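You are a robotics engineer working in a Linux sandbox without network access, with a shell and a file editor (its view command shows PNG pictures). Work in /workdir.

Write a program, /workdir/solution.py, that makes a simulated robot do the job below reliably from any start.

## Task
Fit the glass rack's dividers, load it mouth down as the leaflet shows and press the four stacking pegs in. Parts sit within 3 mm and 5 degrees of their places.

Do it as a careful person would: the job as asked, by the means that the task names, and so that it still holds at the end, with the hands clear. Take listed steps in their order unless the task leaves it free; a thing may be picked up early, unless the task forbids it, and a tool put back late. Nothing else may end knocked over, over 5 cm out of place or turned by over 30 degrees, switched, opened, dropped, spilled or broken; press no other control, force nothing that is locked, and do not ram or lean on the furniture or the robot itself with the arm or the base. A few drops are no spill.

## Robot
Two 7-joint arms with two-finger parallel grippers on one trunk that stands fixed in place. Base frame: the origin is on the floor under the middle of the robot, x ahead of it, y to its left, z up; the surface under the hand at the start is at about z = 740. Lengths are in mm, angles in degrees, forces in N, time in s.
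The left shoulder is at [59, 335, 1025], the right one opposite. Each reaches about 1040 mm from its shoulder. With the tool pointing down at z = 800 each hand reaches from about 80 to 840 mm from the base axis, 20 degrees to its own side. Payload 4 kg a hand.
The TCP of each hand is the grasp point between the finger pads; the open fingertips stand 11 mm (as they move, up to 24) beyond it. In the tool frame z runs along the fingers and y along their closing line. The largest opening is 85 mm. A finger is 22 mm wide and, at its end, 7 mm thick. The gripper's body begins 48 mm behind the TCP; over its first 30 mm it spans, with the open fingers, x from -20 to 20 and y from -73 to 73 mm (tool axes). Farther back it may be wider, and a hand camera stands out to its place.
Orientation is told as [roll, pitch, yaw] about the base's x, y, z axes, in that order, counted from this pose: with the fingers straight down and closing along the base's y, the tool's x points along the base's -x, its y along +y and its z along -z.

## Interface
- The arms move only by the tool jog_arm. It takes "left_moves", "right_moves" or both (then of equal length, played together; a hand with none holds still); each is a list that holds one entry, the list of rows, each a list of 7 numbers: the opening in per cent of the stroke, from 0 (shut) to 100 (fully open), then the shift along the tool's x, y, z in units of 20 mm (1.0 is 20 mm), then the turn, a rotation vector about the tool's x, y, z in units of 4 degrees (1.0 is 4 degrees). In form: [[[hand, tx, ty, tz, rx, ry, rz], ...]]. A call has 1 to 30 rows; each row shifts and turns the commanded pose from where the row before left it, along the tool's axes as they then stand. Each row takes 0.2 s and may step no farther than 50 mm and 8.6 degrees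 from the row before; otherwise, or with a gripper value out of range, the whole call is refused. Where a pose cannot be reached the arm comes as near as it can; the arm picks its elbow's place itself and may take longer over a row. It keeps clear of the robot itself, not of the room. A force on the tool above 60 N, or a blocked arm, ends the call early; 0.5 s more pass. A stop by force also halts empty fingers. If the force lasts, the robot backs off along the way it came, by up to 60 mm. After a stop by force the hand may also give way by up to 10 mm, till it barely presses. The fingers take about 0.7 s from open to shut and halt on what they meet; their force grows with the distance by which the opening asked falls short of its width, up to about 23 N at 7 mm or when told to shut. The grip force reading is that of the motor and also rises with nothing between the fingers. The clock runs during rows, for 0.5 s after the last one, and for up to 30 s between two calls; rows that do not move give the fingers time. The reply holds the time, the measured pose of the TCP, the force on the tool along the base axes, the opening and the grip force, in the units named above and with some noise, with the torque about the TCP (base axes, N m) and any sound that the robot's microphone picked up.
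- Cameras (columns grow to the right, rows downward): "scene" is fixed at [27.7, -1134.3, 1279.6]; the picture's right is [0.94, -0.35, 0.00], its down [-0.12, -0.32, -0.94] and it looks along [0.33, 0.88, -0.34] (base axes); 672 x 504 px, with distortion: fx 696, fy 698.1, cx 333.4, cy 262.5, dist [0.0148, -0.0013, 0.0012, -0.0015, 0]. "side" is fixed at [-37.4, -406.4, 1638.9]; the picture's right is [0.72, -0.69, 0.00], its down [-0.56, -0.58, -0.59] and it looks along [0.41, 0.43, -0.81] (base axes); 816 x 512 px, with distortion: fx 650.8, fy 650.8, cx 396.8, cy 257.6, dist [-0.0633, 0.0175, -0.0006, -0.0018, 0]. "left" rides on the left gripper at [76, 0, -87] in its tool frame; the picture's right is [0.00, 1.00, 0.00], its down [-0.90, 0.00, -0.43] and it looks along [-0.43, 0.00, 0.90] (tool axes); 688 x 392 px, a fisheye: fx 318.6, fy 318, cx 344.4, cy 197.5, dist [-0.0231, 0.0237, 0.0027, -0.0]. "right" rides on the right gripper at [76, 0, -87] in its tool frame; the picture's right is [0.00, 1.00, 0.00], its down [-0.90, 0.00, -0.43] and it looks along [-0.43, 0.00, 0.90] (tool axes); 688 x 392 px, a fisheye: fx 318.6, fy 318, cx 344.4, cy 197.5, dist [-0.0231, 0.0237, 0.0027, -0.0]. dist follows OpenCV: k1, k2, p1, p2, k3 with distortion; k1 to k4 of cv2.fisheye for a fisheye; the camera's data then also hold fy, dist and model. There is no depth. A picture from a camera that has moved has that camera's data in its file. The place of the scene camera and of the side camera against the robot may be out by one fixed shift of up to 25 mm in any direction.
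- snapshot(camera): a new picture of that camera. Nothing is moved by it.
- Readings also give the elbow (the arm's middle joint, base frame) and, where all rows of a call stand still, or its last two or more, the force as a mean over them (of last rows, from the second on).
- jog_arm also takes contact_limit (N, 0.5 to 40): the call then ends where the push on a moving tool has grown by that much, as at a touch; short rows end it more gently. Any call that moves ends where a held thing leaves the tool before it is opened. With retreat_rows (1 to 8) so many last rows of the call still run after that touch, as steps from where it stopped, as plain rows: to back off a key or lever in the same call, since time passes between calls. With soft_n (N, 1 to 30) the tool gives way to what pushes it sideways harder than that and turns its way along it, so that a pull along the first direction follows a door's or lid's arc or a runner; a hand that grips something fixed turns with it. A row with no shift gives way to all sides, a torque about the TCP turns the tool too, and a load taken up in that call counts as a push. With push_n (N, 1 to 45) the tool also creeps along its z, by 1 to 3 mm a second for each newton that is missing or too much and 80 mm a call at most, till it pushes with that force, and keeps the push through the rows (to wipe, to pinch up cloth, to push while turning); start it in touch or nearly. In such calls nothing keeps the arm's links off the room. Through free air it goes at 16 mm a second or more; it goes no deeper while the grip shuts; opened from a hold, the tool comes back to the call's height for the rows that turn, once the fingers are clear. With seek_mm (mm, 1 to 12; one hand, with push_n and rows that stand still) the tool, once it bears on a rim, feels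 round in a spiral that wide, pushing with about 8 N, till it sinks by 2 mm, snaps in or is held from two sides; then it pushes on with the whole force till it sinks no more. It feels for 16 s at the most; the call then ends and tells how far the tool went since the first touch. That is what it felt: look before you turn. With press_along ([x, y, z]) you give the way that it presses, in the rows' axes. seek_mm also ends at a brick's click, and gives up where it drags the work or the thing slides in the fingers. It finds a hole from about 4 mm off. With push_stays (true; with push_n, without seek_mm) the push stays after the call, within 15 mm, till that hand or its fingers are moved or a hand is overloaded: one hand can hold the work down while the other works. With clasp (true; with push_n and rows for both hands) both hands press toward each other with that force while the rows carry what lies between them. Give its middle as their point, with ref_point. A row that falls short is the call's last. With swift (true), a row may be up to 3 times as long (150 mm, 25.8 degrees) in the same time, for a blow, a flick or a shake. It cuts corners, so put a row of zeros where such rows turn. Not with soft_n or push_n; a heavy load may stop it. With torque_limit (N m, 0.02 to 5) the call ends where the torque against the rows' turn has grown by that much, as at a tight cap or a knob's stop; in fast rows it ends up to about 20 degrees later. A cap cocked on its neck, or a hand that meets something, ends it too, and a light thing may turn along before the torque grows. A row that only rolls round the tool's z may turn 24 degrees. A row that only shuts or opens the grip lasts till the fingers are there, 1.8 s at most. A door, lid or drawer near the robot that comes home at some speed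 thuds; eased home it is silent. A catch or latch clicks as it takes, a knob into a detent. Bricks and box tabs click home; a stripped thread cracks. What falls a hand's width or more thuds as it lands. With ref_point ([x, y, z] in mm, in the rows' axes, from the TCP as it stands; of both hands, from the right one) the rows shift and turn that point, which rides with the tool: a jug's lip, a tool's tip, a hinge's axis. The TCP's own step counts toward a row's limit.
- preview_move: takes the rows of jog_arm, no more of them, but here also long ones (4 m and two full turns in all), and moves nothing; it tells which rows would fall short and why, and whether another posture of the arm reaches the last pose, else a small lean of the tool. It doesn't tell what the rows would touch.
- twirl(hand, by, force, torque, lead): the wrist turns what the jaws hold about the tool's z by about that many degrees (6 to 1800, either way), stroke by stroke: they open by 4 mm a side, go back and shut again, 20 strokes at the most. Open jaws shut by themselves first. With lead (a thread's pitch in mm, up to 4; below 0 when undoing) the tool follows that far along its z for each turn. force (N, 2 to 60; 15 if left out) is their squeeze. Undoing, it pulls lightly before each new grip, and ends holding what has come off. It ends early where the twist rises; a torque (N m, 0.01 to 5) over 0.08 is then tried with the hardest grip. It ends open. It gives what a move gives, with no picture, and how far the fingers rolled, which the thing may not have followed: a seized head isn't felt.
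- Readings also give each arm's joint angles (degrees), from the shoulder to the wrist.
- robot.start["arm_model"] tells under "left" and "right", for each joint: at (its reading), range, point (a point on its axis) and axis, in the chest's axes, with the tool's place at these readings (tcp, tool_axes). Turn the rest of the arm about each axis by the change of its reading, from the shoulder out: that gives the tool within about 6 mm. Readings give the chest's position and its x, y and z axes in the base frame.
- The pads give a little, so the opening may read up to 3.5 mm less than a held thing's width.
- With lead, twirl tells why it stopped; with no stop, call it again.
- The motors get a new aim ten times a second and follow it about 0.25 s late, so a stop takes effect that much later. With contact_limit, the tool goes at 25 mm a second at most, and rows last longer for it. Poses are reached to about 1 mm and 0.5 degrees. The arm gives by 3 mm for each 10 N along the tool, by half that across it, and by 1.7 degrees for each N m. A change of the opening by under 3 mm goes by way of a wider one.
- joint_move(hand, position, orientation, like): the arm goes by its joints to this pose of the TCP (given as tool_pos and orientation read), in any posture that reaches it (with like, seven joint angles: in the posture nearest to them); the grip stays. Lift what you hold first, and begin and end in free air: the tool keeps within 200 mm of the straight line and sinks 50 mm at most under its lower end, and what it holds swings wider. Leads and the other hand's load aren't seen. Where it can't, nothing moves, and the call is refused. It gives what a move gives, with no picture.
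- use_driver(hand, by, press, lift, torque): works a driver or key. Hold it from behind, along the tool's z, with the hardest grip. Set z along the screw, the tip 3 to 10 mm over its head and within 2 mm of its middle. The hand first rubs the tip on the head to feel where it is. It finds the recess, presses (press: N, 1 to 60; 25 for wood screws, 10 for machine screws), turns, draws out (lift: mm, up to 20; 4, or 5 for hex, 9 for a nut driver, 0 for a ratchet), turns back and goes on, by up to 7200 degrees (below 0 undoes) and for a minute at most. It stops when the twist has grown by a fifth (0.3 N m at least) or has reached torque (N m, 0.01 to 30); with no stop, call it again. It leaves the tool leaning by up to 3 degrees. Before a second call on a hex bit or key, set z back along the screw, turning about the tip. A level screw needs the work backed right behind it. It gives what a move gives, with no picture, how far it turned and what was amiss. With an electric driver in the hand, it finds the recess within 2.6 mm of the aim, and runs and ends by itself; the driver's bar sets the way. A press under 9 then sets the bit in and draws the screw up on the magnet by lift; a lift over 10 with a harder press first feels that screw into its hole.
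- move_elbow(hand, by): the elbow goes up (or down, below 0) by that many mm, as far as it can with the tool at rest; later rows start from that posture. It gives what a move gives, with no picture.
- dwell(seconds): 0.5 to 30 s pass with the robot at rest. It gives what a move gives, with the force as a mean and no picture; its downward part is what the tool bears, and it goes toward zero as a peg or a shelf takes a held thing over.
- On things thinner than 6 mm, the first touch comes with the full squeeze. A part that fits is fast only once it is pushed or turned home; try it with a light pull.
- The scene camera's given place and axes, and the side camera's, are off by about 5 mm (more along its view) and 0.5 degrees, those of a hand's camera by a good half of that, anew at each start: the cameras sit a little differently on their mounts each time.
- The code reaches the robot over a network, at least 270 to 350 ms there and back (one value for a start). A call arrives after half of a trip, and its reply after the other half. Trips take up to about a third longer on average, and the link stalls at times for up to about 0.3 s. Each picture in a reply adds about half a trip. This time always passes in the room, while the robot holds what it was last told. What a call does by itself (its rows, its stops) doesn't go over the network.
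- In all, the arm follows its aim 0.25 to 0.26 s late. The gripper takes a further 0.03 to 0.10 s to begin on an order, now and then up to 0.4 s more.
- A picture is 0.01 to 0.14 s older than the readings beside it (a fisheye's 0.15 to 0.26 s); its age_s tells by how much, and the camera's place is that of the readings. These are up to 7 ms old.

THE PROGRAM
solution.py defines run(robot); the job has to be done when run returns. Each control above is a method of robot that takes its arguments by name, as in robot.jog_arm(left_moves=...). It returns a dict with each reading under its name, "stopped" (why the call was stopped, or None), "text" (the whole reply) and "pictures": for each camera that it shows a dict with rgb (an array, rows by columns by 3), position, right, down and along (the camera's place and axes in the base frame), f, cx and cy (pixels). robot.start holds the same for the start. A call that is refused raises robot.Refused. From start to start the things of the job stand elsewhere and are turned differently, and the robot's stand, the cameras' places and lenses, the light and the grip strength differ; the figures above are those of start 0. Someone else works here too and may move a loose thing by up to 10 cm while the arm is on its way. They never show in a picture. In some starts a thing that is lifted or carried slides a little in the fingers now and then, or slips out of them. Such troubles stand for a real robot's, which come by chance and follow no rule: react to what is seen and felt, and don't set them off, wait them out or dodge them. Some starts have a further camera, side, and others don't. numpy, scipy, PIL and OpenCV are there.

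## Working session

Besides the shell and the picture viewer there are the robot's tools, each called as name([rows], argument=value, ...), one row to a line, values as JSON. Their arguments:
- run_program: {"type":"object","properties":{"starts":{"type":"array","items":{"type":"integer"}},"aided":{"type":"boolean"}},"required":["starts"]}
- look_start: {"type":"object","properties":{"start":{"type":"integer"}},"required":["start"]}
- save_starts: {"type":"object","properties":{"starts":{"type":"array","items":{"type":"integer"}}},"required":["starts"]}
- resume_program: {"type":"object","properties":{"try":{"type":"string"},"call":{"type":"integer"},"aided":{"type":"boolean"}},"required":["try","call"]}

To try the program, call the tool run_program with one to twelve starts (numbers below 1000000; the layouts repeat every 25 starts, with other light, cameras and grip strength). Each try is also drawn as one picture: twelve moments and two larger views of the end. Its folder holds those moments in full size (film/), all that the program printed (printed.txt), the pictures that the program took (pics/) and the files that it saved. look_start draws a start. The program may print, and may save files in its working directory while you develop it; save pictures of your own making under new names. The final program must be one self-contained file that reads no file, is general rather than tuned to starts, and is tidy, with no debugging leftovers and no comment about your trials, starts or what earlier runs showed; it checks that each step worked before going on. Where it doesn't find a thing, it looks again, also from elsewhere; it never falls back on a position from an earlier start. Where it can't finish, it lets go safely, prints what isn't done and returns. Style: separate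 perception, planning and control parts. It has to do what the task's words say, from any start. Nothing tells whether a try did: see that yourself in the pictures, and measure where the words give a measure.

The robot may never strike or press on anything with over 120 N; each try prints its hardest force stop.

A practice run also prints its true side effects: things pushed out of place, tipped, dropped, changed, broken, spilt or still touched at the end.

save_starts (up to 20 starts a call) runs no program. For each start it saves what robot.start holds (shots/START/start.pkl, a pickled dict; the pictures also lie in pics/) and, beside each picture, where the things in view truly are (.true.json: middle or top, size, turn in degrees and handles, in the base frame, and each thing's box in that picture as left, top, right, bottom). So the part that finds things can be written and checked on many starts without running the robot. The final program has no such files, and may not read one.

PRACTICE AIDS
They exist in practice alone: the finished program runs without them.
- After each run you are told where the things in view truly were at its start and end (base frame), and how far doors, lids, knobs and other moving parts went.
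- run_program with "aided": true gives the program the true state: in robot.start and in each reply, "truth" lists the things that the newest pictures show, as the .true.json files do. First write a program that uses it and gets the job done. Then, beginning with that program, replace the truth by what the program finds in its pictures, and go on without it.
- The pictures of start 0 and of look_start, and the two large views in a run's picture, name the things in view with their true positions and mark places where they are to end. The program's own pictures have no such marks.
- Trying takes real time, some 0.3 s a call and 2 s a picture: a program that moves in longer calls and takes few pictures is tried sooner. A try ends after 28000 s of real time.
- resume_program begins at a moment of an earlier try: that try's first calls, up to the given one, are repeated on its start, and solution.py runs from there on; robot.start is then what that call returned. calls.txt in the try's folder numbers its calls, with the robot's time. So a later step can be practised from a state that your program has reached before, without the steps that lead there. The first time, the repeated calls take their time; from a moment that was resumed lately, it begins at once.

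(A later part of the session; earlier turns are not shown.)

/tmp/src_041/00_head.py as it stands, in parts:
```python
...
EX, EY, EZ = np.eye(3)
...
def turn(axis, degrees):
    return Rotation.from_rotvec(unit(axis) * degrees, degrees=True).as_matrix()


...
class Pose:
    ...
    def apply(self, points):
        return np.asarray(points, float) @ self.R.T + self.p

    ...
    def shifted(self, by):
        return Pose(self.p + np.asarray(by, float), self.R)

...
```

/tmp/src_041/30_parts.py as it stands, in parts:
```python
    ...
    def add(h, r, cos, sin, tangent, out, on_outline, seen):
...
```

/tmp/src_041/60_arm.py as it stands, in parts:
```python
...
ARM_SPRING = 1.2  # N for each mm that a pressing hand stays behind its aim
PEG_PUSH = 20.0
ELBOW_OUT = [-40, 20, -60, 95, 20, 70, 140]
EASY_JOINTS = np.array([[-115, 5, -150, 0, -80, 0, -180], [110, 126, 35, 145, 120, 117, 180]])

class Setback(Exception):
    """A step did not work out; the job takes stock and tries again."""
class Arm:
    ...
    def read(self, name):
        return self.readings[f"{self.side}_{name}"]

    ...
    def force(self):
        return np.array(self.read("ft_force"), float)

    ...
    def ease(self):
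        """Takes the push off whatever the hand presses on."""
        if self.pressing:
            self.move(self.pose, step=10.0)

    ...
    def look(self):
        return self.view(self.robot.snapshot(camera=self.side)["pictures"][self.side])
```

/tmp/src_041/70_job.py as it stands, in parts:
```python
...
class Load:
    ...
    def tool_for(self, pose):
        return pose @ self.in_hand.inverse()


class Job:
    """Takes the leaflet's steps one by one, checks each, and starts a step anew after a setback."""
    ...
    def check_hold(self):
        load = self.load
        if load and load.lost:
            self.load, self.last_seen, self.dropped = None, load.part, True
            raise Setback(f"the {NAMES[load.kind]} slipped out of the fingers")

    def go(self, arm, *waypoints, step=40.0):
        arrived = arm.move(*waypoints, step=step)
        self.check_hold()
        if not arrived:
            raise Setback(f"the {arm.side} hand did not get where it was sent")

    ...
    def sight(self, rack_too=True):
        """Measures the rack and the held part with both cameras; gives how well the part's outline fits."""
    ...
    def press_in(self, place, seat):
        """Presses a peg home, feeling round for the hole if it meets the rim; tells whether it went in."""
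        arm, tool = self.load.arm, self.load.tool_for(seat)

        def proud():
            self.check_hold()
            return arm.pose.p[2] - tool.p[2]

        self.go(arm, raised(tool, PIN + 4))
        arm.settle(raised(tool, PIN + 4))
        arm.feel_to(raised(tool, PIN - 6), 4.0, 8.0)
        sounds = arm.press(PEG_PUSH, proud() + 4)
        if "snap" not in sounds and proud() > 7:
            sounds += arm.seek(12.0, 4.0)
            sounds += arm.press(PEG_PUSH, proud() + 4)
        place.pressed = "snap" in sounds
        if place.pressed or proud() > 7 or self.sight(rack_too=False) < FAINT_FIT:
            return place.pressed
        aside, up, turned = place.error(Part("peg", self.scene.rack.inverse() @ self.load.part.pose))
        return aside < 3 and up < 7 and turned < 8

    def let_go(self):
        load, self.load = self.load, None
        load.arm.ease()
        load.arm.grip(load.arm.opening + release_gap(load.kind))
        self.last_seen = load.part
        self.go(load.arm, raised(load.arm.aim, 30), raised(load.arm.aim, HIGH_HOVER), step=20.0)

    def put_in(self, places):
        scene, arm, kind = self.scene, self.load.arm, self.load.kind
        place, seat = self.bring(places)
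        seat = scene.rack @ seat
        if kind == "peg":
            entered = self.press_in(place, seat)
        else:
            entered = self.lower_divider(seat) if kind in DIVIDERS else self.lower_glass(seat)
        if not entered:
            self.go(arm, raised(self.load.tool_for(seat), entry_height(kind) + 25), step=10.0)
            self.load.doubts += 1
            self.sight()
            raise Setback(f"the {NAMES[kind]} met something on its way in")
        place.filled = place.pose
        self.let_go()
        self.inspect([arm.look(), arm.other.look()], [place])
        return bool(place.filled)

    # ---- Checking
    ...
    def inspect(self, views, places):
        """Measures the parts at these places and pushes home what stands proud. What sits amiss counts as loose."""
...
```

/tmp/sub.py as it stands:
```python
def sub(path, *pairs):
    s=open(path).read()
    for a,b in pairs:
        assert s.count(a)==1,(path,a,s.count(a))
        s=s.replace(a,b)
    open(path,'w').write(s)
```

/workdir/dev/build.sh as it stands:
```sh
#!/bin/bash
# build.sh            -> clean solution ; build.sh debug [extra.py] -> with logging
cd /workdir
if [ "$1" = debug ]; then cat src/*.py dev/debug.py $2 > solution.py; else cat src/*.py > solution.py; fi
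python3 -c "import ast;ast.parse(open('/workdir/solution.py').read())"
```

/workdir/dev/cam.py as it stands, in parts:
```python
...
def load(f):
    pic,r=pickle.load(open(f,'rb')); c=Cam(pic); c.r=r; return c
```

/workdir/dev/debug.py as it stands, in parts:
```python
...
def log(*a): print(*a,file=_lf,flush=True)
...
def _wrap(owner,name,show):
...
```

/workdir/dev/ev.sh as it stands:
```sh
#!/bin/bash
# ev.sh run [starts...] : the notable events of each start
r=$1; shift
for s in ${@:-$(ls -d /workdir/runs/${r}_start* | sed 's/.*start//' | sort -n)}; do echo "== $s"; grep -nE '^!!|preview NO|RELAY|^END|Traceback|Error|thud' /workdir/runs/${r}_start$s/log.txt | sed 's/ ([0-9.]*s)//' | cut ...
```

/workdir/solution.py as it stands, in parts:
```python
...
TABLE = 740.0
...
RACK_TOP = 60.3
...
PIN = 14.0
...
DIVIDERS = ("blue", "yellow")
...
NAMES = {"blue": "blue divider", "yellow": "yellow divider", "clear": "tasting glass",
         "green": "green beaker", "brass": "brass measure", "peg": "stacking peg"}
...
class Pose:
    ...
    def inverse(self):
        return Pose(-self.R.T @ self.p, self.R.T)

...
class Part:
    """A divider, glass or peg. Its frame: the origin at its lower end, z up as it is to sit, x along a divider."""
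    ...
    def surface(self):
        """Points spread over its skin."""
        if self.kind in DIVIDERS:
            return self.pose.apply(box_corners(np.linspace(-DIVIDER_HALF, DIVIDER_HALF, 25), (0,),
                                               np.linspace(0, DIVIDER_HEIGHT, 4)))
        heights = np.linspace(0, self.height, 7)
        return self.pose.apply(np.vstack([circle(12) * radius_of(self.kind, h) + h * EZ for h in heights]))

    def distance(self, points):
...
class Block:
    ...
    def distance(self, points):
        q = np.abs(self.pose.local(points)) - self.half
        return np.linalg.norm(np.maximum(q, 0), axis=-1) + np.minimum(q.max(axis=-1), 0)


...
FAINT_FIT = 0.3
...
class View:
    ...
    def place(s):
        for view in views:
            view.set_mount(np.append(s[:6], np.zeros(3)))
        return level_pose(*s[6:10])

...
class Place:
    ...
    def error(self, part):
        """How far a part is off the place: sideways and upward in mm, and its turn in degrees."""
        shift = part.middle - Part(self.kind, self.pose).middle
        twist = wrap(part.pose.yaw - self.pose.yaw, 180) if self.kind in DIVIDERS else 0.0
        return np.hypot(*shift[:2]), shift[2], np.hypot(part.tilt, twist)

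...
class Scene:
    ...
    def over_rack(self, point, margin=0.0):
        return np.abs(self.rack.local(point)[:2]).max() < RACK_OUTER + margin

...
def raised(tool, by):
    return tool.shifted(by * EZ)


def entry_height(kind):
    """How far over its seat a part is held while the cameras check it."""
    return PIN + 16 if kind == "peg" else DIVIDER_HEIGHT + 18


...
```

```bash
cd /workdir; cat > /tmp/e5.py <<'E'
exec(open('/tmp/sub.py').read())
sub('/workdir/src/60_arm.py',('PEG_PUSH = 20.0\n','PEG_PUSH = 20.0\nLIGHT_PULL = 3.5\n'))
sub('/workdir/src/70_job.py',
('''tells whether it went in."""
        arm, tool = self.load.arm, self.load.tool_for(seat)
''','''tells whether it snapped in."""
        arm, tool = self.load.arm, self.load.tool_for(seat)
'''),
('''        place.pressed = "snap" in sounds
        if place.pressed or proud() > 7 or self.sight(rack_too=False) < FAINT_FIT:
            return place.pressed
        aside, up, turned = place.error(Part("peg", self.scene.rack.inverse() @ self.load.part.pose))
        return aside < 3 and up < 7 and turned < 8
''','''        place.pressed = "snap" in sounds
        return place.pressed

    def is_fast(self):
        """Whether the rack holds on to the load, as a light pull tells; if so, the load is left as it was."""
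        arm, part = self.load.arm, self.load.part
        if not self.scene.over_rack(part.middle, margin=20) or part.surface()[:, 2].min() > TABLE + RACK_TOP + 6:
            return False
        arm.ease()
        start = arm.aim
        for lift in (5, 10, PIN + 2):
            self.go(arm, raised(start, lift))
            if arm.force[2] < -LIGHT_PULL:
                self.go(arm, start)
                return True
        return False
'''),
('''    def put_in(self, places):
''','''    def leave_at(self, place):
        """Lets go of the load at a place; tells whether it is then seen to sit there."""
        arm = self.load.arm
        place.filled = place.pose
        self.let_go()
        self.inspect([arm.look(), arm.other.look()], [place])
        return bool(place.filled)

    def put_in(self, places):
'''),
('''        if not entered:
            self.go(arm, raised(self.load.tool_for(seat), entry_height(kind) + 25), step=10.0)
            self.load.doubts += 1
            self.sight()
            raise Setback(f"the {NAMES[kind]} met something on its way in")
        place.filled = place.pose
        self.let_go()
        self.inspect([arm.look(), arm.other.look()], [place])
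        return bool(place.filled)
''','''        if entered or self.is_fast():
            return self.leave_at(place)
        self.go(arm, raised(self.load.tool_for(seat), entry_height(kind) + 25), step=10.0)
        self.load.doubts += 1
        self.sight()
        raise Setback(f"the {NAMES[kind]} met something on its way in")
'''),
('''        load = self.load
        if kind not in DIVIDERS and (load.doubts''','''        load = self.load
        if self.is_fast():
            return self.leave_at(places[np.argmin([load.part.distance(target.p) for target in targets])])
        if kind not in DIVIDERS and (load.doubts'''))
E
python3 /tmp/e5.py; dev/build.sh; python3 dev/unused.py; awk 'length>120' solution.py; grep -n -B12 -A22 "push_n" runs/039_start313/log.txt | cut -c1-220 | grep -v "look v"
```

```text
undefined set()
490-HELD peg w 18.6 in hand [-0.8  0.1 50.2] ax[   1   -1 -100] yaw-105.0 (1.9s)
491-     #481 l t795.3 n23 [418.6 -16.2 866.7] e [-0.2 -0.9  0.2] [-0. -0. 75.] F [0.7 0.3 0.4] w 18.6    
494-  rack [527.9  91.9] -0.46 share 0.77 (0.0s)
495-  rack [527.9  91.9] -0.46 share 0.77 (0.0s)
496-  rack [527.9  91.9] -0.47 share 0.77 (0.0s)
497-  INHAND peg [-0.6  0.1 49.6] ax[   2   -1 -100] yaw-105.0 fit 0.59 (0.4s)
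498-     #484 l t798.8 n2 [420.  -14.3 854.1] e [1.  0.5 0.2] [-1.  0. 75.] F [-0.4  1.2  0.4] w 18.6    
499-     #485 l t800.0 n2 [418.8 -15.  852.9] e [ 0.5  0.1 -0.9] [-1.  0. 75.] F [ 0.3 -0.1 -0.1] w 18.6    
500-     #486 l t801.4 n3 [418.7 -15.2 849.8] e [ 0.  -0.3  5.4] [-1.  0. 75.] F [0.  0.5 0.5] w 18.6  {'contact_limit': 4.0} stopped in row 3 (left hand): the force on the tool changed by as much as was asked; the comma
501-     #487 l t803.0 n6 [418.9 -14.8 849.4] e [ 0.2  0.4 23.9] [-1.  0. 75.] F [0.3 1.1 0.5] w 18.6  {'contact_limit': 19.5} stopped in row 4 (left hand): the force on the tool changed by as much as was asked; the comm
502:     #488 l t806.5 n3 [419.  -13.9 837.1] e [  0.1   0.9 -12.3] [-1. -0. 75.] F [ 0.7  0.1 -0.4] w 18.6  {'push_n': 12.0, 'seek_mm': 4.0} stopped in row 3 (left hand): it sank and bears again, or is held from two sid
503-     #489 l t808.1 n6 [418.8 -13.9 836.9] e [-0.2  0.  22. ] [-1. -0. 75.] F [-0.5  1.4  1.2] w 18.6  {'contact_limit': 20.4} stopped in row 4 (left hand): the force on the tool changed by as much as was asked; the c
504-     #490 l t809.6 n2 [419.9 -14.3 836.8] e [ 1.1 -0.4 -0.1] [-1. -0. 75.] F [-0.5  0.  -0.3] w 29.8    
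505-     #491 l t812.2 n9 [420.4 -14.5 927.3] e [ 1.2 -0.4  0.4] [-1. -0. 75.] F [0.7 0.3 0. ] w 29.8    
508-  rack [528.1  91.6] -0.43 share 0.81 (0.0s)
509-MEASURE peg [-108. -108.] err [0.9 0.8 0.2] fit 0.83 d [-0.   0.9  0.8] (0.1s)
510-     #495 l t818.3 n15 [338.7 405.1 938.4] e [-2.3 -1.   0.1] [-47. -11.  42.] F [-0.1 -0.4 -0.5] w 85.4    
511-PLAN right peg at [343.9  76.  767.7] tilt 0 cost -6.5 skew 0 open 40 tool [343.9  76.  789.5] [  0.   0. -15.] end [420.9 200.4 835.7] [  0.   -0.  -15.4] (0.6s)
512-     #498 r t822.9 n13 [342.7  74.4 881.8] e [-1.2 -1.7  2.3] [  0.  -0. -15.] F [ 0.5  0.6 -0.4] w 40.9    
514-  recheck p[ 1.2 -0.5 -0.2]:1.00 (0.1s)
515-     #500 r t825.0 n3 [344.6  74.3 832.4] e [-0.5 -1.3  1.1] [ -0.   0. -15.] F [-0.1 -0.6 -0.5] w 40.9    
517-     #502 r t826.9 n2 [345.5  76.7 831.7] e [-0.1  0.4  1. ] [  0.  -0. -15.] F [ 0.4 -0.2  0.4] w 40.9    
518-     #503 r t828.1 n2 [345.   75.4 831.6] e [-0.3  0.   0.8] [ -0.   0. -15.] F [ 0.   0.  -0.4] w 40.9    
519-     #504 r t830.9 n10 [343.8  75.2 789.3] e [-1.6 -0.4  0.5] [  0.  -0. -15.] F [ 0.   1.1 -0.4] w 40.9  {'contact_limit': 4.0}  
520-     #505 r t832.1 n2 [346.4  76.2 789. ] e [ 0.2  0.4 -0.1] [  0.   0. -15.] F [ 0.1 -1.  -0.1] w 40.9    
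521-     #506 r t833.8 n2 [346.1  76.1 788.7] e [-0.2  0.1 -0.3] [  0.   0. -15.] F [ 0.8 -0.1 -0.1] w 18.9    
522-HELD peg w 18.9 in hand [ 0.4 -0.  48.7] ax[   1    0 -100] yaw165.0 (1.0s)
523-     #509 r t838.5 n14 [421.2 199.3 865.3] e [-0.3 -1.   0.3] [  0.   0. -15.] F [ 0.  -0.2  0.4] w 18.9    
```

```bash
cd /workdir; cat > /tmp/inj.py <<'E'

_pin=Job.press_in; _rn=np.random.default_rng(5); _seen=set()
def _pin2(self,place,seat):
    n=sum(bool(p.filled) for p in self.scene.places)
    if n not in _seen:
        _seen.add(n); r=np.random.default_rng(int(abs(self.scene.rack.p[0]*1e4))+n)
        a=r.choice([-1,1])*r.uniform(4,9); c=self.load.in_hand.apply([0,0,r.uniform(15,37)])
        self.load.in_hand=Pose(c,turn(EY,a))@self.load.in_hand.shifted(-c); log('!! INJECT tilt %.1f'%a)
    ok=_pin(self,place,seat); log('!! PRESS_IN',ok); return ok
Job.press_in=_pin2
_wrap(Job,'is_fast',lambda r,s:'!! FAST' if r else None)
_wrap(Job,'push_home',lambda r,s,p:'!! PUSH_HOME %s'%r)
E
dev/build.sh debug /tmp/inj.py
```

```text
(no output)
```

run_program(starts=[325,350,331,332])

```text
start 325: the program ran to its end; ended at 989 s after 583 calls; force stops 0; side effects: none; picture: runs/043_start325/film.png
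truly, at the start (base frame, mm): 
truly, at the end (base frame, mm): glass rack middle [416.0, -5.0, 770.0], turned -5.0 degrees; blue divider middle [419.0, 28.0, 773.0], turned -5.0 degrees; yellow divider middle [383.0, -3.0, 773.0], turned -95.0 degrees; blue divider middle [414.0, -38.0, 773.0], turned -5.0 degrees; yellow divider middle [449.0, -8.0, 773.0], turned -95.0 degrees; brass measure middle [478.0, -77.0, 784.0], turned 101.0 degrees; brass measure middle [345.0, -66.0, 784.0], turned 85.0 degrees; brass measure middle [412.0, -70.0, 784.0], turned 85.0 degrees; green beaker middle [417.0, -6.0, 787.0], turned 116.0 degrees; green beaker middle [482.0, -10.0, 787.0], turned 86.0 degrees; green beaker middle [349.0, 1.0, 787.0], turned 70.0 degrees; tasting glass middle [488.0, 57.0, 790.0], turned 101.0 degrees; tasting glass middle [421.0, 61.0, 790.0], turned 101.0 degrees; tasting glass middle [354.0, 67.0, 790.0], turned 10.0 degrees; stacking peg middle [515.0, -122.0, 815.0], turned -125.0 degrees; stacking peg middle [318.0, 112.0, 815.0], turned -15.0 degrees

start 350: the program ran to its end; ended at 1165 s after 666 calls; force stops 0; side effects: none; picture: runs/043_start350/film.png
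truly, at the start (base frame, mm): 
truly, at the end (base frame, mm): glass rack middle [420.0, -9.0, 770.0], turned -6.0 degrees; blue divider middle [424.0, 25.0, 773.0], turned -6.0 degrees; yellow divider middle [388.0, -5.0, 773.0], turned 84.0 degrees; blue divider middle [417.0, -41.0, 773.0], turned -6.0 degrees; yellow divider middle [453.0, -12.0, 773.0], turned -96.0 degrees; brass measure middle [480.0, -81.0, 784.0], turned 84.0 degrees; brass measure middle [348.0, -67.0, 784.0], turned 83.0 degrees; brass measure middle [414.0, -75.0, 784.0], turned 84.0 degrees; green beaker middle [420.0, -8.0, 787.0], turned 114.0 degrees; green beaker middle [486.0, -16.0, 787.0], turned 85.0 degrees; green beaker middle [353.0, -1.0, 787.0], turned 83.0 degrees; tasting glass middle [494.0, 49.0, 790.0], turned 85.0 degrees; tasting glass middle [426.0, 58.0, 790.0], turned 100.0 degrees; tasting glass middle [362.0, 65.0, 790.0], turned 54.0 degrees; stacking peg middle [516.0, -128.0, 815.0], turned -130.0 degrees; stacking peg middle [324.0, 110.0, 815.0], turned -62.0 degrees

start 331: the program ran to its end; ended at 1003 s after 618 calls; force stops 0; side effects: none; picture: runs/043_start331/film.png
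truly, at the start (base frame, mm): 
truly, at the end (base frame, mm): glass rack middle [521.0, 41.0, 770.0], turned -91.0 degrees; blue divider middle [489.0, 42.0, 773.0], turned -91.0 degrees; yellow divider middle [522.0, 8.0, 773.0], turned -1.0 degrees; blue divider middle [555.0, 41.0, 773.0], turned -91.0 degrees; yellow divider middle [523.0, 75.0, 773.0], turned -1.0 degrees; brass measure middle [457.0, 108.0, 784.0], turned 90.0 degrees; brass measure middle [454.0, -24.0, 784.0], turned 89.0 degrees; brass measure middle [456.0, 42.0, 784.0], turned 89.0 degrees; green beaker middle [522.0, 41.0, 787.0], turned 89.0 degrees; green beaker middle [523.0, 109.0, 787.0], turned 28.0 degrees; green beaker middle [520.0, -25.0, 787.0], turned 89.0 degrees; tasting glass middle [588.0, 40.0, 790.0], turned 88.0 degrees; tasting glass middle [586.0, -27.0, 790.0], turned 89.0 degrees; tasting glass middle [589.0, 107.0, 790.0], turned 89.0 degrees; stacking peg middle [627.0, -69.0, 814.0], turned -147.0 degrees; stacking peg middle [411.0, -65.0, 815.0], turned -60.0 degrees

start 332: the program ran to its end; ended at 1074 s after 635 calls; force stops 0; side effects: none; picture: runs/043_start332/film.png
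truly, at the start (base frame, mm): 
truly, at the end (base frame, mm): glass rack middle [430.0, -44.0, 770.0], turned -79.0 degrees; blue divider middle [398.0, -51.0, 773.0], turned -79.0 degrees; yellow divider middle [425.0, -12.0, 773.0], turned -169.0 degrees; blue divider middle [463.0, -38.0, 773.0], turned -79.0 degrees; yellow divider middle [436.0, -77.0, 773.0], turned -169.0 degrees; brass measure middle [352.0, 8.0, 784.0], turned 55.0 degrees; brass measure middle [378.0, -123.0, 784.0], turned 116.0 degrees; brass measure middle [365.0, -56.0, 784.0], turned 86.0 degrees; green beaker middle [430.0, -44.0, 787.0], turned 85.0 degrees; green beaker middle [418.0, 20.0, 787.0], turned 85.0 degrees; green beaker middle [444.0, -110.0, 787.0], turned 116.0 degrees; tasting glass middle [483.0, 35.0, 790.0], turned 56.0 degrees; tasting glass middle [496.0, -32.0, 790.0], turned 86.0 degrees; tasting glass middle [507.0, -97.0, 790.0], turned 86.0 degrees; stacking peg middle [304.0, 41.0, 815.0], turned -50.0 degrees; stacking peg middle [344.0, -171.0, 815.0], turned -101.0 degrees
```

```bash
cd /workdir; cat runs/043_*/printed.txt; W=140 N=40 dev/ev.sh 043 | grep -vE "no route|untwist|preview|TUMBLED"
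```

```text
== 325
441:!! INJECT tilt -7.6
449:!! PRESS_IN True
479:!! INJECT tilt 7.1
488:!! PRESS_IN True
516:!! INJECT tilt -6.4
525:!! PRESS_IN False
534:!! SETBACK in put_in : the stacking peg met something on its way in
546:!! PRESS_IN True
571:!! INJECT tilt -8.8
578:!! PRESS_IN False
587:!! SETBACK in put_in : the stacking peg met something on its way in
596:!! PRESS_IN True
637:END 17
== 331
438:!! INJECT tilt 8.0
445:!! PRESS_IN False
448:!! FAST
471:!! PUSH_HOME True
498:!! INJECT tilt 5.2
503:!! PRESS_IN True
527:!! INJECT tilt 7.3
536:!! PRESS_IN False
539:!! FAST
561:!! PUSH_HOME True
588:!! INJECT tilt -5.7
597:!! PRESS_IN False
600:!! FAST
621:!! PUSH_HOME True
655:END 17
== 332
100:!! SETBACK in put_in : the blue divider met something on its way in
458:!! INJECT tilt 8.2
466:!! PRESS_IN False
469:!! FAST
491:!! PUSH_HOME True
518:!! INJECT tilt 7.1
527:!! PRESS_IN True
554:!! INJECT tilt 8.2
561:!! PRESS_IN False
564:!! FAST
585:!! PUSH_HOME True
611:!! INJECT tilt 8.2
620:!! PRESS_IN False
623:!! FAST
644:!! PUSH_HOME True
678:END 17
== 350
134:!! SETBACK in put_in : the yellow divider slipped out of the fingers
139:!! FOUND yellow [475.5 294.  771. ] tilt 0 fit 0.99
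152:!! SETBACK in put_in : the yellow divider slipped out of the fingers
167:!! EXAMINED [501.4 290.1 766.8] t90 f0.96
169:RELAY PLAN left yellow at [501.4 290.1 766.8] tilt 90 cost 79.3 skew 0 open 75 tool [500.5 270.2 780.3] [-0.1  0.1 87.3] end None None
183:!! HANDOVERS 8 (array([-53.2, -10.5,   0.1]), array([37.4, -4.7,  7.6]), array([52. ,  0. , 52.4]))
229:!! LOST clear [ 307.3 -212.8  788.2]
230:!! FOUND clear [ 334.  -223.4  787.9] tilt 0 fit 0.68
231:!! SETBACK in fetch : the tasting glass is no longer under the hand
482:!! INJECT tilt -7.7
491:!! PRESS_IN False
500:!! SETBACK in put_in : the stacking peg met something on its way in
521:!! PRESS_IN True
550:!! INJECT tilt 8.5
557:!! PRESS_IN False
560:!! FAST
582:!! PUSH_HOME True
609:!! INJECT tilt -6.4
616:!! PRESS_IN False
619:!! FAST
641:!! PUSH_HOME True
666:!! INJECT tilt 7.1
672:!! PRESS_IN True
713:END 17
```

```bash
cd /workdir; for s in 331 332 350 325; do grep -A4 "PRESS_IN False" runs/043_start$s/log.txt | grep -oE "F \[.*\] w|FAST|PRESS_IN.*" | tr '\n' ' ' | sed 's/PRESS_IN/\n/g'; echo; done; grep -B5 -A14 "PUSH_HOME" runs/043_start331/log.txt | grep -E "MEASURE|snap|PUSH" | cut -c1-330; sed -n 84,112p runs/043_start332/log.txt | cut -c1-200
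```

```text
 False F [ 1.   1.3 -6.4] w F [ 0.4  0.6 -0.9] w FAST F [ 0.6 -0.1  0.4] w 
 False F [ 0.   0.4 -6.9] w F [-1.2  1.9  3.1] w FAST F [1.7 0.7 0.8] w 
 False F [ 0.1 -0.2 -7.1] w F [2.1 1.4 3.1] w FAST F [ 1.   0.2 -0.3] w 

 False F [-0.1 -0.3 -6.7] w F [-2.6  3.4  4.2] w FAST F [-2.3  1.3 -1.4] w 
 False F [-0.9 -1.3 -5.8] w F [-0.5  0.1  3.3] w FAST F [-2.3  1.9  0.5] w 
 False F [ 1.1 -0.7 -6.9] w F [-1.5  1.7  5.5] w FAST F [ 0.1  0.7 -2.4] w 

 False F [-1.8  2.2 -0.5] w F [-0.3  0.3 -0.8] w F [0.2 0.6 0.7] w F [ 0.9  0.4 -0.8] w 
 False F [ 1.5  1.6 -7.2] w F [-0.8  0.   3. ] w FAST F [-0.1 -0.8 -2.7] w 
 False F [-0.4 -0.7 -6.1] w F [-1.5  0.4  0.1] w FAST F [ 0.1  0.2 -0.5] w 

 False F [-1.3 -0.7 -2.9] w F [0.4 0.5 0.6] w F [-0.5  0.  -0.3] w F [ 0.8 -0.1 -0.4] w 
 False F [ 0.3 -0.8 -0.2] w F [-0.1 -0.5 -0.6] w F [ 0.4  0.2 -0.1] w F [-0.1 -0.3 -0.1] w 
     #452 l t737.3 n8 [412.  -66.8 866.6] e [ 1.6 -0.5 26.4] [-0. -0. -0.] F [-0.9 -0.2  2.1] w 0.0  {'contact_limit': 28.0} stopped in row 6 (left hand): the force on the tool changed by as much as was asked; the commanded pose now li {'heard': 'snap'}
!! PUSH_HOME True (0.2s)
MEASURE peg [-108. -108.] err [0.1 1.7 0.4] fit 0.82 d [-0.   0.1  1.7] (0.2s)
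     #536 r t872.4 n8 [629.  -70.7 867.9] e [ 1.1  3.1 24. ] [ 1. -1. -1.] F [-1.6 -0.9  3.1] w 0.0  {'contact_limit': 27.3} stopped in row 8 (right hand): the force on the tool changed by as much as was asked; the commanded pose now l {'heard': 'snap'}
!! PUSH_HOME True (0.2s)
MEASURE peg [ 108. -108.] err [0.4 1.1 0.5] fit 0.94 d [0.2 0.4 1.1] (0.2s)
     #596 l t965.3 n8 [417.6 149.9 866.7] e [ 0.1  0.3 27. ] [ 0.  0. -1.] F [-0.7 -0.5  1.5] w 0.1  {'contact_limit': 28.0} stopped in row 6 (left hand): the force on the tool changed by as much as was asked; the commanded pose now li {'heard': 'snap'}
!! PUSH_HOME True (0.2s)
MEASURE peg [-108.  108.] err [0.7 1.7 1. ] fit 0.89 d [ 0.5 -0.4  1.7] (0.2s)
  rack [432.  -46.3] 11.24 share 0.94 (0.0s)
  INHAND blue [ 9.4 -0.2 51.9] ax[  -1    0 -100] yaw0.3 fit 0.76 (0.1s)
     #94 l t172.1 n2 [398.3 -43.3 864.1] e [0.5 0.5 0.7] [ -3.  -1. 102.] F [-0.1  0.4 -1.4] w 2.8    
     #95 l t176.2 n16 [398.7 -45.7 836.7] e [ 0.8 -1.8  2.7] [ -0.   0. 101.] F [0.7 1.6 4. ] w 2.8  {'contact_limit': 10.0}  
     #96 l t178.2 n7 [398.4 -44.2 821.6] e [ 1.4 -2.1 17.2] [ -0.   0. 102.] F [-1.5  1.4  1.4] w 2.8  {'contact_limit': 10.0} stopped in row 6 (left hand): the force on the tool changed by as much as
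     #97 l t179.7 n4 [398.7 -44.9 822. ] e [ 0.8 -1.  15. ] [  0.   0. 102.] F [1.  0.1 0.5] w 2.8  {'contact_limit': 10.0} stopped in row 3 (left hand): the force on the tool changed by as much as wa
     #98 l t180.9 n2 [397.6 -43.5 826.2] e [-1.1  1.4 -0.8] [  1.   1. 102.] F [ 0.   0.  -0.6] w 2.8    
     #99 l t182.2 n2 [398.2 -44.2 831. ] e [-0.5  0.7 -1. ] [  1.   1. 102.] F [ 0.2  0.1 -0.5] w 2.8    
     #100 l t183.5 n2 [397.5 -45.6 838.4] e [-1.2 -0.7  0.4] [  1.   1. 102.] F [ 0.3 -0.2 -1.1] w 2.8    
     #101 l t186.2 n9 [398.7 -44.1 895.8] e [ 0.8 -0.2  0.8] [  1.   1. 102.] F [ 0.9  0.3 -0.3] w 2.8    
     look v029 left [398.7 -44.1 895.8] call 102
     look v030 right [ 401.4 -241.4  959.4] call 103
  rack [432.2 -48.6] 10.66 share 0.53 (0.0s)
  rack [431.  -42.4] 10.64 share 0.85 (0.0s)
  rack [431.  -42.4] 10.64 share 0.82 (0.0s)
  INHAND blue [20.4  0.2 45.9] ax[-31   0 -95] yaw0.3 fit 0.84 (0.4s)
!! SETBACK in put_in : the blue divider met something on its way in
!! no route left [398.2 -44.  895.3] [  0.5   0.4 101.5] -> [397.6 -43.2 867.9] [ 17.6   3.2 100.9] (0.0s)
!! no route left [398.2 -44.  895.3] [  0.5   0.4 101.5] -> [397.6 -43.2 867.9] [ 17.6   3.2 100.9] (0.0s)
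!! no route left [398.2 -44.  895.3] [  0.5   0.4 101.5] -> [397.6 -43.2 867.9] [ 17.6   3.2 100.9] (0.0s)
     #106 l t195.3 n23 [ 444.7  436.3 1030.9] e [-0.3  0.4  0.9] [-0. -0. -0.] F [-1.4  0.9  0. ] w 2.8    
!! untwist left -> [ 445.   436.3 1030.5] [-62.  29. -72.  92.  28.  80. 167.] (0.0s)
!! no route left [ 445.   436.3 1030.5] [ 0.1  0.3 -0.1] -> [397.6 -43.2 867.9] [ 17.6   3.2 100.9] (0.0s)
     #109 r t200.8 n13 [ 443.5 -464.7 1029.5] e [-1.5 -0.6 -0.5] [ 0. -0. -0.] F [ 0.3 -0.7 -0.1] w 85.4    
     #111 l t207.0 n24 [399.1 -43.2 868.7] e [1.5 0.  0.7] [ 17.   3. 101.] F [ 0.6 -0.3  0.3] w 2.8    
     #113 r t210.8 n12 [ 372.8 -258.   960.9] e [-0.2 -0.3  0.5] [ 41.  -8. -10.] F [ 0.   1.1 -0.8] w 85.4    
     look v031 left [399.1 -43.2 868.6] call 114
     look v032 right [ 372.8 -258.   960.9] call 115
  rack [430.9 -42.3] 10.67 share 0.93 (0.0s)
```

```bash
cd /workdir; dev/build.sh; rm -rf /tmp/src_044; cp -r src /tmp/src_044; cp solution.py /tmp/clean_044.py; python3 dev/unused.py; awk 'length>120' solution.py; grep -nE "pickle|open\(|truth|_wrap|INJECT" solution.py; grep -niE "trial|earlier run|layout|seed|debug|TODO" solution.py; grep -n "print(" solution.py; wc -l solution.py
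```

```text
undefined set()
639:        trials = best + np.array(list(itertools.product(*ranges)))
641:        moved = points + trials[:, None, :3] + trials[:, None, 3:] * swing
643:        best = trials[np.where(darker, -across, 0.5 * np.abs(across)).sum(axis=1).argmax()]
687:        trials = [guess @ level_pose(x, y, 0, yaw) for guess in guesses
689:        points = np.array([trial.apply(outline) for trial in trials])
690:        away = np.array([out @ trial.R.T for trial in trials])
691:        scores = np.zeros(len(trials))
697:        guesses = [trials[scores.argmax()]]
2708:        print(f"Stopped: {setback}.")
2713:            print(f"Not done: {missing} of {count} of the kind '{NAMES[kind]}' not seen in place.")
2713 solution.py
```

run_program(starts=[375,385,368,333,334,336,337,338,339,340,341,342])

```text
start 375: the program ran to its end; ended at 902 s after 536 calls; force stops 0; side effects: none; picture: runs/044_start375/film.png
truly, at the start (base frame, mm): 
truly, at the end (base frame, mm): glass rack middle [417.0, -10.0, 770.0], turned -6.0 degrees; blue divider middle [421.0, 23.0, 773.0], turned -6.0 degrees; yellow divider middle [385.0, -6.0, 773.0], turned -96.0 degrees; blue divider middle [413.0, -42.0, 773.0], turned -6.0 degrees; yellow divider middle [450.0, -13.0, 773.0], turned -96.0 degrees; brass measure middle [476.0, -83.0, 784.0], turned 54.0 degrees; brass measure middle [409.0, -75.0, 784.0], turned 99.0 degrees; brass measure middle [344.0, -69.0, 784.0], turned 115.0 degrees; green beaker middle [416.0, -10.0, 787.0], turned 114.0 degrees; green beaker middle [484.0, -18.0, 787.0], turned 24.0 degrees; green beaker middle [352.0, -3.0, 787.0], turned 84.0 degrees; tasting glass middle [490.0, 49.0, 790.0],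 turned 83.0 degrees; tasting glass middle [424.0, 56.0, 790.0], turned 84.0 degrees; tasting glass middle [359.0, 62.0, 790.0], turned 84.0 degrees; stacking peg middle [514.0, -128.0, 815.0], turned -130.0 degrees; stacking peg middle [322.0, 109.0, 815.0], turned -77.0 degrees

start 385: the program ran to its end; ended at 994 s after 569 calls; force stops 0; side effects: none; picture: runs/044_start385/film.png
truly, at the start (base frame, mm): 
truly, at the end (base frame, mm): glass rack middle [508.0, -5.0, 770.0], turned -99.0 degrees; blue divider middle [476.0, 0.0, 773.0], turned -99.0 degrees; yellow divider middle [514.0, 28.0, 773.0], turned -9.0 degrees; blue divider middle [542.0, -10.0, 773.0], turned -99.0 degrees; yellow divider middle [504.0, -37.0, 773.0], turned -9.0 degrees; brass measure middle [433.0, -60.0, 784.0], turned 96.0 degrees; brass measure middle [444.0, 6.0, 784.0], turned 96.0 degrees; brass measure middle [452.0, 71.0, 784.0], turned 96.0 degrees; green beaker middle [509.0, -5.0, 787.0], turned 93.0 degrees; green beaker middle [519.0, 60.0, 787.0], turned 95.0 degrees; green beaker middle [499.0, -70.0, 787.0], turned 96.0 degrees; tasting glass middle [583.0, 50.0, 790.0], turned 80.0 degrees; tasting glass middle [575.0, -15.0, 790.0], turned 51.0 degrees; tasting glass middle [564.0, -79.0, 790.0], turned 96.0 degrees; stacking peg middle [599.0, -128.0, 815.0], turned -102.0 degrees; stacking peg middle [632.0, 86.0, 815.0], turned 161.0 degrees

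start 368: the program ran to its end; ended at 1074 s after 619 calls; force stops 0; side effects: none; picture: runs/044_start368/film.png
truly, at the start (base frame, mm): 
truly, at the end (base frame, mm): glass rack middle [615.0, -8.0, 770.0], turned -177.0 degrees; blue divider middle [613.0, 25.0, 773.0], turned -177.0 degrees; yellow divider middle [648.0, -7.0, 773.0], turned -86.0 degrees; blue divider middle [617.0, -41.0, 773.0], turned -177.0 degrees; yellow divider middle [582.0, -10.0, 773.0], turned -87.0 degrees; brass measure middle [546.0, 55.0, 784.0], turned 46.0 degrees; brass measure middle [677.0, 62.0, 784.0], turned 31.0 degrees; brass measure middle [612.0, 57.0, 784.0], turned 76.0 degrees; green beaker middle [550.0, -11.0, 787.0], turned 91.0 degrees; green beaker middle [615.0, -9.0, 787.0], turned 97.0 degrees; green beaker middle [680.0, -4.0, 787.0], turned 1.0 degrees; tasting glass middle [684.0, -70.0, 790.0], turned 140.0 degrees; tasting glass middle [619.0, -74.0, 790.0], turned 106.0 degrees; tasting glass middle [553.0, -77.0, 790.0], turned 91.0 degrees; stacking peg middle [729.0, -109.0, 815.0], turned -108.0 degrees; stacking peg middle [501.0, 94.0, 815.0], turned 125.0 degrees

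start 333: the program ran to its end; ended at 894 s after 516 calls; force stops 0; side effects: none; picture: runs/044_start333/film.png
truly, at the start (base frame, mm): 
truly, at the end (base frame, mm): glass rack middle [463.0, 95.0, 770.0], turned 79.0 degrees; blue divider middle [432.0, 101.0, 773.0], turned -101.0 degrees; yellow divider middle [470.0, 127.0, 773.0], turned -11.0 degrees; blue divider middle [496.0, 89.0, 773.0], turned -101.0 degrees; yellow divider middle [458.0, 62.0, 773.0], turned -11.0 degrees; brass measure middle [529.0, 83.0, 784.0], turned 94.0 degrees; brass measure middle [516.0, 18.0, 784.0], turned 125.0 degrees; brass measure middle [540.0, 147.0, 784.0], turned 94.0 degrees; green beaker middle [464.0, 95.0, 787.0], turned 95.0 degrees; green beaker middle [476.0, 160.0, 787.0], turned 94.0 degrees; green beaker middle [451.0, 30.0, 787.0], turned 95.0 degrees; tasting glass middle [411.0, 172.0, 790.0], turned 94.0 degrees; tasting glass middle [398.0, 107.0, 790.0], turned 6.0 degrees; tasting glass middle [386.0, 43.0, 790.0], turned 94.0 degrees; stacking peg middle [338.0, 8.0, 815.0], turned 158.0 degrees; stacking peg middle [378.0, 221.0, 815.0], turned 28.0 degrees

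start 334: the program ran to its end; ended at 891 s after 542 calls; force stops 0; side effects: none; picture: runs/044_start334/film.png
truly, at the start (base frame, mm): 
truly, at the end (base frame, mm): glass rack middle [523.0, 64.0, 770.0], turned -89.0 degrees; blue divider middle [490.0, 64.0, 773.0], turned -89.0 degrees; yellow divider middle [523.0, 97.0, 773.0], turned -179.0 degrees; blue divider middle [556.0, 65.0, 773.0], turned -89.0 degrees; yellow divider middle [524.0, 31.0, 773.0], turned 1.0 degrees; brass measure middle [456.0, 128.0, 784.0], turned 46.0 degrees; brass measure middle [458.0, -3.0, 784.0], turned 91.0 degrees; brass measure middle [457.0, 62.0, 784.0], turned 94.0 degrees; green beaker middle [522.0, 63.0, 787.0], turned 91.0 degrees; green beaker middle [522.0, 131.0, 787.0], turned 91.0 degrees; green beaker middle [524.0, -2.0, 787.0], turned 91.0 degrees; tasting glass middle [589.0, 66.0, 790.0], turned 91.0 degrees; tasting glass middle [590.0, 0.0, 790.0], turned 91.0 degrees; tasting glass middle [589.0, 132.0, 790.0], turned -167.0 degrees; stacking peg middle [417.0, -45.0, 815.0], turned -63.0 degrees; stacking peg middle [413.0, 171.0, 815.0], turned -168.0 degrees

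start 336: the program ran to its end; ended at 871 s after 526 calls; force stops 0; side effects: none; picture: runs/044_start336/film.png
truly, at the start (base frame, mm): glass rack middle [517.0, 15.0, 770.0], turned 91.0 degrees; blue divider middle [686.0, 298.0, 771.0], turned -91.0 degrees; yellow divider middle [631.0, 299.0, 771.0], turned -91.0 degrees; blue divider middle [576.0, 300.0, 771.0], turned -91.0 degrees; yellow divider middle [521.0, 300.0, 771.0], turned -91.0 degrees; brass measure middle [656.0, -208.0, 782.0], turned 89.0 degrees; brass measure middle [554.0, -373.0, 782.0], turned 89.0 degrees; brass measure middle [455.0, -289.0, 782.0], turned 89.0 degrees; green beaker middle [655.0, -291.0, 785.0], turned 89.0 degrees; green beaker middle [556.0, -207.0, 785.0], turned 89.0 degrees; green beaker middle [454.0, -372.0, 785.0], turned 89.0 degrees; tasting glass middle [456.0, -206.0, 788.0], turned 89.0 degrees; tasting glass middle [555.0, -290.0, 788.0], turned 89.0 degrees; tasting glass middle [654.0, -374.0, 788.0], turned 89.0 degrees; stacking peg middle [492.0, 272.0, 771.0], turned 72.0 degrees; stacking peg middle [718.0, 359.0, 771.0], turned -89.0 degrees
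truly, at the end (base frame, mm): glass rack middle [518.0, 14.0, 770.0], turned 91.0 degrees; blue divider middle [486.0, 13.0, 773.0], turned -89.0 degrees; yellow divider middle [518.0, 47.0, 773.0], turned -179.0 degrees; blue divider middle [552.0, 15.0, 773.0], turned -89.0 degrees; yellow divider middle [520.0, -19.0, 773.0], turned -179.0 degrees; brass measure middle [585.0, -50.0, 784.0], turned 91.0 degrees; brass measure middle [583.0, 81.0, 784.0], turned 90.0 degrees; brass measure middle [584.0, 15.0, 784.0], turned 90.0 degrees; green beaker middle [520.0, -52.0, 787.0], turned 1.0 degrees; green beaker middle [517.0, 80.0, 787.0], turned 61.0 degrees; green beaker middle [518.0, 13.0, 787.0], turned 90.0 degrees; tasting glass middle [450.0, 79.0, 790.0], turned 91.0 degrees; tasting glass middle [452.0, 12.0, 790.0], turned 2.0 degrees; tasting glass middle [454.0, -55.0, 790.0], turned 121.0 degrees; stacking peg middle [414.0, -97.0, 815.0], turned 72.0 degrees; stacking peg middle [408.0, 119.0, 815.0], turned -88.0 degrees

start 337: the program ran to its end; ended at 766 s after 478 calls; force stops 0; side effects: none; picture: runs/044_start337/film.png
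truly, at the start (base frame, mm): 
truly, at the end (base frame, mm): glass rack middle [444.0, -6.0, 770.0], turned 6.0 degrees; blue divider middle [441.0, 27.0, 773.0], turned -174.0 degrees; yellow divider middle [412.0, -10.0, 773.0], turned -84.0 degrees; blue divider middle [448.0, -39.0, 773.0], turned -174.0 degrees; yellow divider middle [477.0, -3.0, 773.0], turned -84.0 degrees; brass measure middle [518.0, -65.0, 784.0], turned 127.0 degrees; brass measure middle [386.0, -78.0, 784.0], turned 96.0 degrees; brass measure middle [452.0, -72.0, 784.0], turned 96.0 degrees; green beaker middle [445.0, -6.0, 787.0], turned 96.0 degrees; green beaker middle [511.0, 1.0, 787.0], turned 81.0 degrees; green beaker middle [378.0, -13.0, 787.0], turned 66.0 degrees; tasting glass middle [504.0, 67.0, 790.0], turned 96.0 degrees; tasting glass middle [438.0, 60.0, 790.0], turned 96.0 degrees; tasting glass middle [372.0, 53.0, 790.0], turned 96.0 degrees; stacking peg middle [563.0, -102.0, 815.0], turned -5.0 degrees; stacking peg middle [541.0, 113.0, 815.0], turned 129.0 degrees

start 338: the program ran to its end; ended at 811 s after 489 calls; force stops 0; side effects: none; picture: runs/044_start338/film.png
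truly, at the start (base frame, mm): 
truly, at the end (base frame, mm): glass rack middle [529.0, 93.0, 770.0], turned -91.0 degrees; blue divider middle [497.0, 93.0, 773.0], turned -91.0 degrees; yellow divider middle [529.0, 59.0, 773.0], turned -1.0 degrees; blue divider middle [563.0, 92.0, 773.0], turned -91.0 degrees; yellow divider middle [531.0, 126.0, 773.0], turned -1.0 degrees; brass measure middle [465.0, 160.0, 784.0], turned 88.0 degrees; brass measure middle [463.0, 27.0, 784.0], turned 56.0 degrees; brass measure middle [463.0, 93.0, 784.0], turned 88.0 degrees; green beaker middle [529.0, 91.0, 787.0], turned 88.0 degrees; green beaker middle [529.0, 27.0, 787.0], turned 73.0 degrees; green beaker middle [529.0, 159.0, 787.0], turned 117.0 degrees; tasting glass middle [595.0, 26.0, 790.0], turned 88.0 degrees; tasting glass middle [595.0, 92.0, 790.0], turned 58.0 degrees; tasting glass middle [597.0, 157.0, 790.0], turned -17.0 degrees; stacking peg middle [420.0, -13.0, 815.0], turned 62.0 degrees; stacking peg middle [640.0, 199.0, 815.0], turned -62.0 degrees

start 339: the program ran to its end; ended at 864 s after 533 calls; force stops 0; side effects: none; picture: runs/044_start339/film.png
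truly, at the start (base frame, mm): glass rack middle [468.0, -39.0, 770.0], turned -90.0 degrees; blue divider middle [640.0, 241.0, 771.0], turned -91.0 degrees; yellow divider middle [585.0, 241.0, 771.0], turned -91.0 degrees; blue divider middle [530.0, 242.0, 771.0], turned -91.0 degrees; yellow divider middle [475.0, 243.0, 771.0], turned -91.0 degrees; brass measure middle [608.0, -266.0, 782.0], turned 89.0 degrees; brass measure middle [505.0, -430.0, 782.0], turned 89.0 degrees; brass measure middle [406.0, -346.0, 782.0], turned 89.0 degrees; green beaker middle [606.0, -349.0, 785.0], turned 89.0 degrees; green beaker middle [508.0, -264.0, 785.0], turned 89.0 degrees; green beaker middle [405.0, -429.0, 785.0], turned 89.0 degrees; tasting glass middle [408.0, -263.0, 788.0], turned 89.0 degrees; tasting glass middle [506.0, -347.0, 788.0], turned 89.0 degrees; tasting glass middle [605.0, -432.0, 788.0], turned 89.0 degrees; stacking peg middle [358.0, 184.0, 771.0], turned 149.0 degrees; stacking peg middle [504.0, 201.0, 771.0], turned -71.0 degrees
truly, at the end (base frame, mm): glass rack middle [467.0, -44.0, 770.0], turned -90.0 degrees; blue divider middle [435.0, -43.0, 773.0], turned -90.0 degrees; yellow divider middle [469.0, -11.0, 773.0], turned 180.0 degrees; blue divider middle [501.0, -44.0, 773.0], turned -90.0 degrees; yellow divider middle [468.0, -77.0, 773.0], turned 180.0 degrees; brass measure middle [402.0, 23.0, 784.0], turned 78.0 degrees; brass measure middle [401.0, -110.0, 784.0], turned 89.0 degrees; brass measure middle [401.0, -43.0, 784.0], turned 89.0 degrees; green beaker middle [467.0, -44.0, 787.0], turned 89.0 degrees; green beaker middle [468.0, 22.0, 787.0], turned 89.0 degrees; green beaker middle [468.0, -109.0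, 787.0], turned 134.0 degrees; tasting glass middle [534.0, 22.0, 790.0], turned 89.0 degrees; tasting glass middle [534.0, -44.0, 790.0], turned 89.0 degrees; tasting glass middle [533.0, -110.0, 790.0], turned 87.0 degrees; stacking peg middle [576.0, 64.0, 815.0], turned 149.0 degrees; stacking peg middle [359.0, -151.0, 815.0], turned -71.0 degrees

start 340: the program ran to its end; ended at 1080 s after 646 calls; force stops 0; side effects: none; picture: runs/044_start340/film.png
truly, at the start (base frame, mm): glass rack middle [398.0, 53.0, 770.0], turned -90.0 degrees; blue divider middle [571.0, 348.0, 771.0], turned -94.0 degrees; yellow divider middle [516.0, 352.0, 771.0], turned -94.0 degrees; blue divider middle [462.0, 356.0, 771.0], turned -94.0 degrees; yellow divider middle [407.0, 360.0, 771.0], turned -94.0 degrees; brass measure middle [509.0, -156.0, 782.0], turned 86.0 degrees; brass measure middle [397.0, -314.0, 782.0], turned 86.0 degrees; brass measure middle [303.0, -224.0, 782.0], turned 86.0 degrees; green beaker middle [503.0, -239.0, 785.0], turned 86.0 degrees; green beaker middle [409.0, -149.0, 785.0], turned 86.0 degrees; green beaker middle [297.0, -307.0, 785.0], turned 86.0 degrees; tasting glass middle [309.0, -141.0, 788.0], turned 86.0 degrees; tasting glass middle [403.0, -232.0, 788.0], turned 86.0 degrees; tasting glass middle [497.0, -322.0, 788.0], turned 86.0 degrees; stacking peg middle [217.0, 423.0, 767.0], turned 38.0 degrees; stacking peg middle [501.0, 226.0, 771.0], turned -116.0 degrees
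truly, at the end (base frame, mm): glass rack middle [397.0, 53.0, 770.0], turned -90.0 degrees; blue divider middle [364.0, 53.0, 773.0], turned 90.0 degrees; yellow divider middle [398.0, 86.0, 773.0], turned 180.0 degrees; blue divider middle [430.0, 53.0, 773.0], turned -90.0 degrees; yellow divider middle [397.0, 20.0, 773.0], turned -180.0 degrees; brass measure middle [331.0, 118.0, 784.0], turned 71.0 degrees; brass measure middle [331.0, -14.0, 784.0], turned 86.0 degrees; brass measure middle [331.0, 52.0, 784.0], turned 86.0 degrees; green beaker middle [397.0, -13.0, 787.0], turned 86.0 degrees; green beaker middle [397.0, 119.0, 787.0], turned 86.0 degrees; green beaker middle [397.0, 52.0, 787.0], turned 41.0 degrees; tasting glass middle [462.0, 119.0, 790.0], turned 86.0 degrees; tasting glass middle [463.0, 53.0, 790.0], turned 86.0 degrees; tasting glass middle [462.0, -13.0, 790.0], turned 86.0 degrees; stacking peg middle [289.0, -55.0, 815.0], turned 39.0 degrees; stacking peg middle [505.0, -54.0, 815.0], turned -116.0 degrees

start 341: the program ran to its end; ended at 842 s after 509 calls; force stops 0; side effects: none; picture: runs/044_start341/film.png
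truly, at the start (base frame, mm): 
truly, at the end (base frame, mm): glass rack middle [413.0, -33.0, 770.0], turned -178.0 degrees; blue divider middle [411.0, 0.0, 773.0], turned -178.0 degrees; yellow divider middle [379.0, -35.0, 773.0], turned -88.0 degrees; blue divider middle [414.0, -66.0, 773.0], turned -178.0 degrees; yellow divider middle [446.0, -33.0, 773.0], turned -88.0 degrees; brass measure middle [477.0, 35.0, 784.0], turned 92.0 degrees; brass measure middle [345.0, 30.0, 784.0], turned 95.0 degrees; brass measure middle [409.0, 33.0, 784.0], turned 93.0 degrees; green beaker middle [479.0, -30.0, 787.0], turned 92.0 degrees; green beaker middle [413.0, -33.0, 787.0], turned 92.0 degrees; green beaker middle [346.0, -36.0, 787.0], turned 94.0 degrees; tasting glass middle [414.0, -99.0, 790.0], turned 47.0 degrees; tasting glass middle [481.0, -96.0, 790.0], turned 92.0 degrees; tasting glass middle [348.0, -100.0, 790.0], turned 92.0 degrees; stacking peg middle [524.0, -137.0, 815.0], turned -177.0 degrees; stacking peg middle [302.0, 72.0, 815.0], turned 31.0 degrees

start 342: the program ran to its end; ended at 920 s after 543 calls; force stops 0; side effects: none; picture: runs/044_start342/film.png
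truly, at the start (base frame, mm): 
truly, at the end (base frame, mm): glass rack middle [457.0, -15.0, 770.0], turned -89.0 degrees; blue divider middle [424.0, -15.0, 773.0], turned -89.0 degrees; yellow divider middle [457.0, 18.0, 773.0], turned -179.0 degrees; blue divider middle [490.0, -15.0, 773.0], turned -89.0 degrees; yellow divider middle [458.0, -48.0, 773.0], turned 1.0 degrees; brass measure middle [390.0, 50.0, 784.0], turned 92.0 degrees; brass measure middle [392.0, -82.0, 784.0], turned 92.0 degrees; brass measure middle [390.0, -18.0, 784.0], turned 91.0 degrees; green beaker middle [457.0, -15.0, 787.0], turned 92.0 degrees; green beaker middle [457.0, 50.0, 787.0], turned 91.0 degrees; green beaker middle [458.0, -82.0, 787.0], turned 92.0 degrees; tasting glass middle [522.0, 53.0, 790.0], turned 46.0 degrees; tasting glass middle [523.0, -14.0, 790.0], turned 92.0 degrees; tasting glass middle [524.0, -80.0, 790.0], turned 91.0 degrees; stacking peg middle [350.0, -124.0, 815.0], turned -174.0 degrees; stacking peg middle [348.0, 92.0, 815.0], turned 125.0 degrees
```

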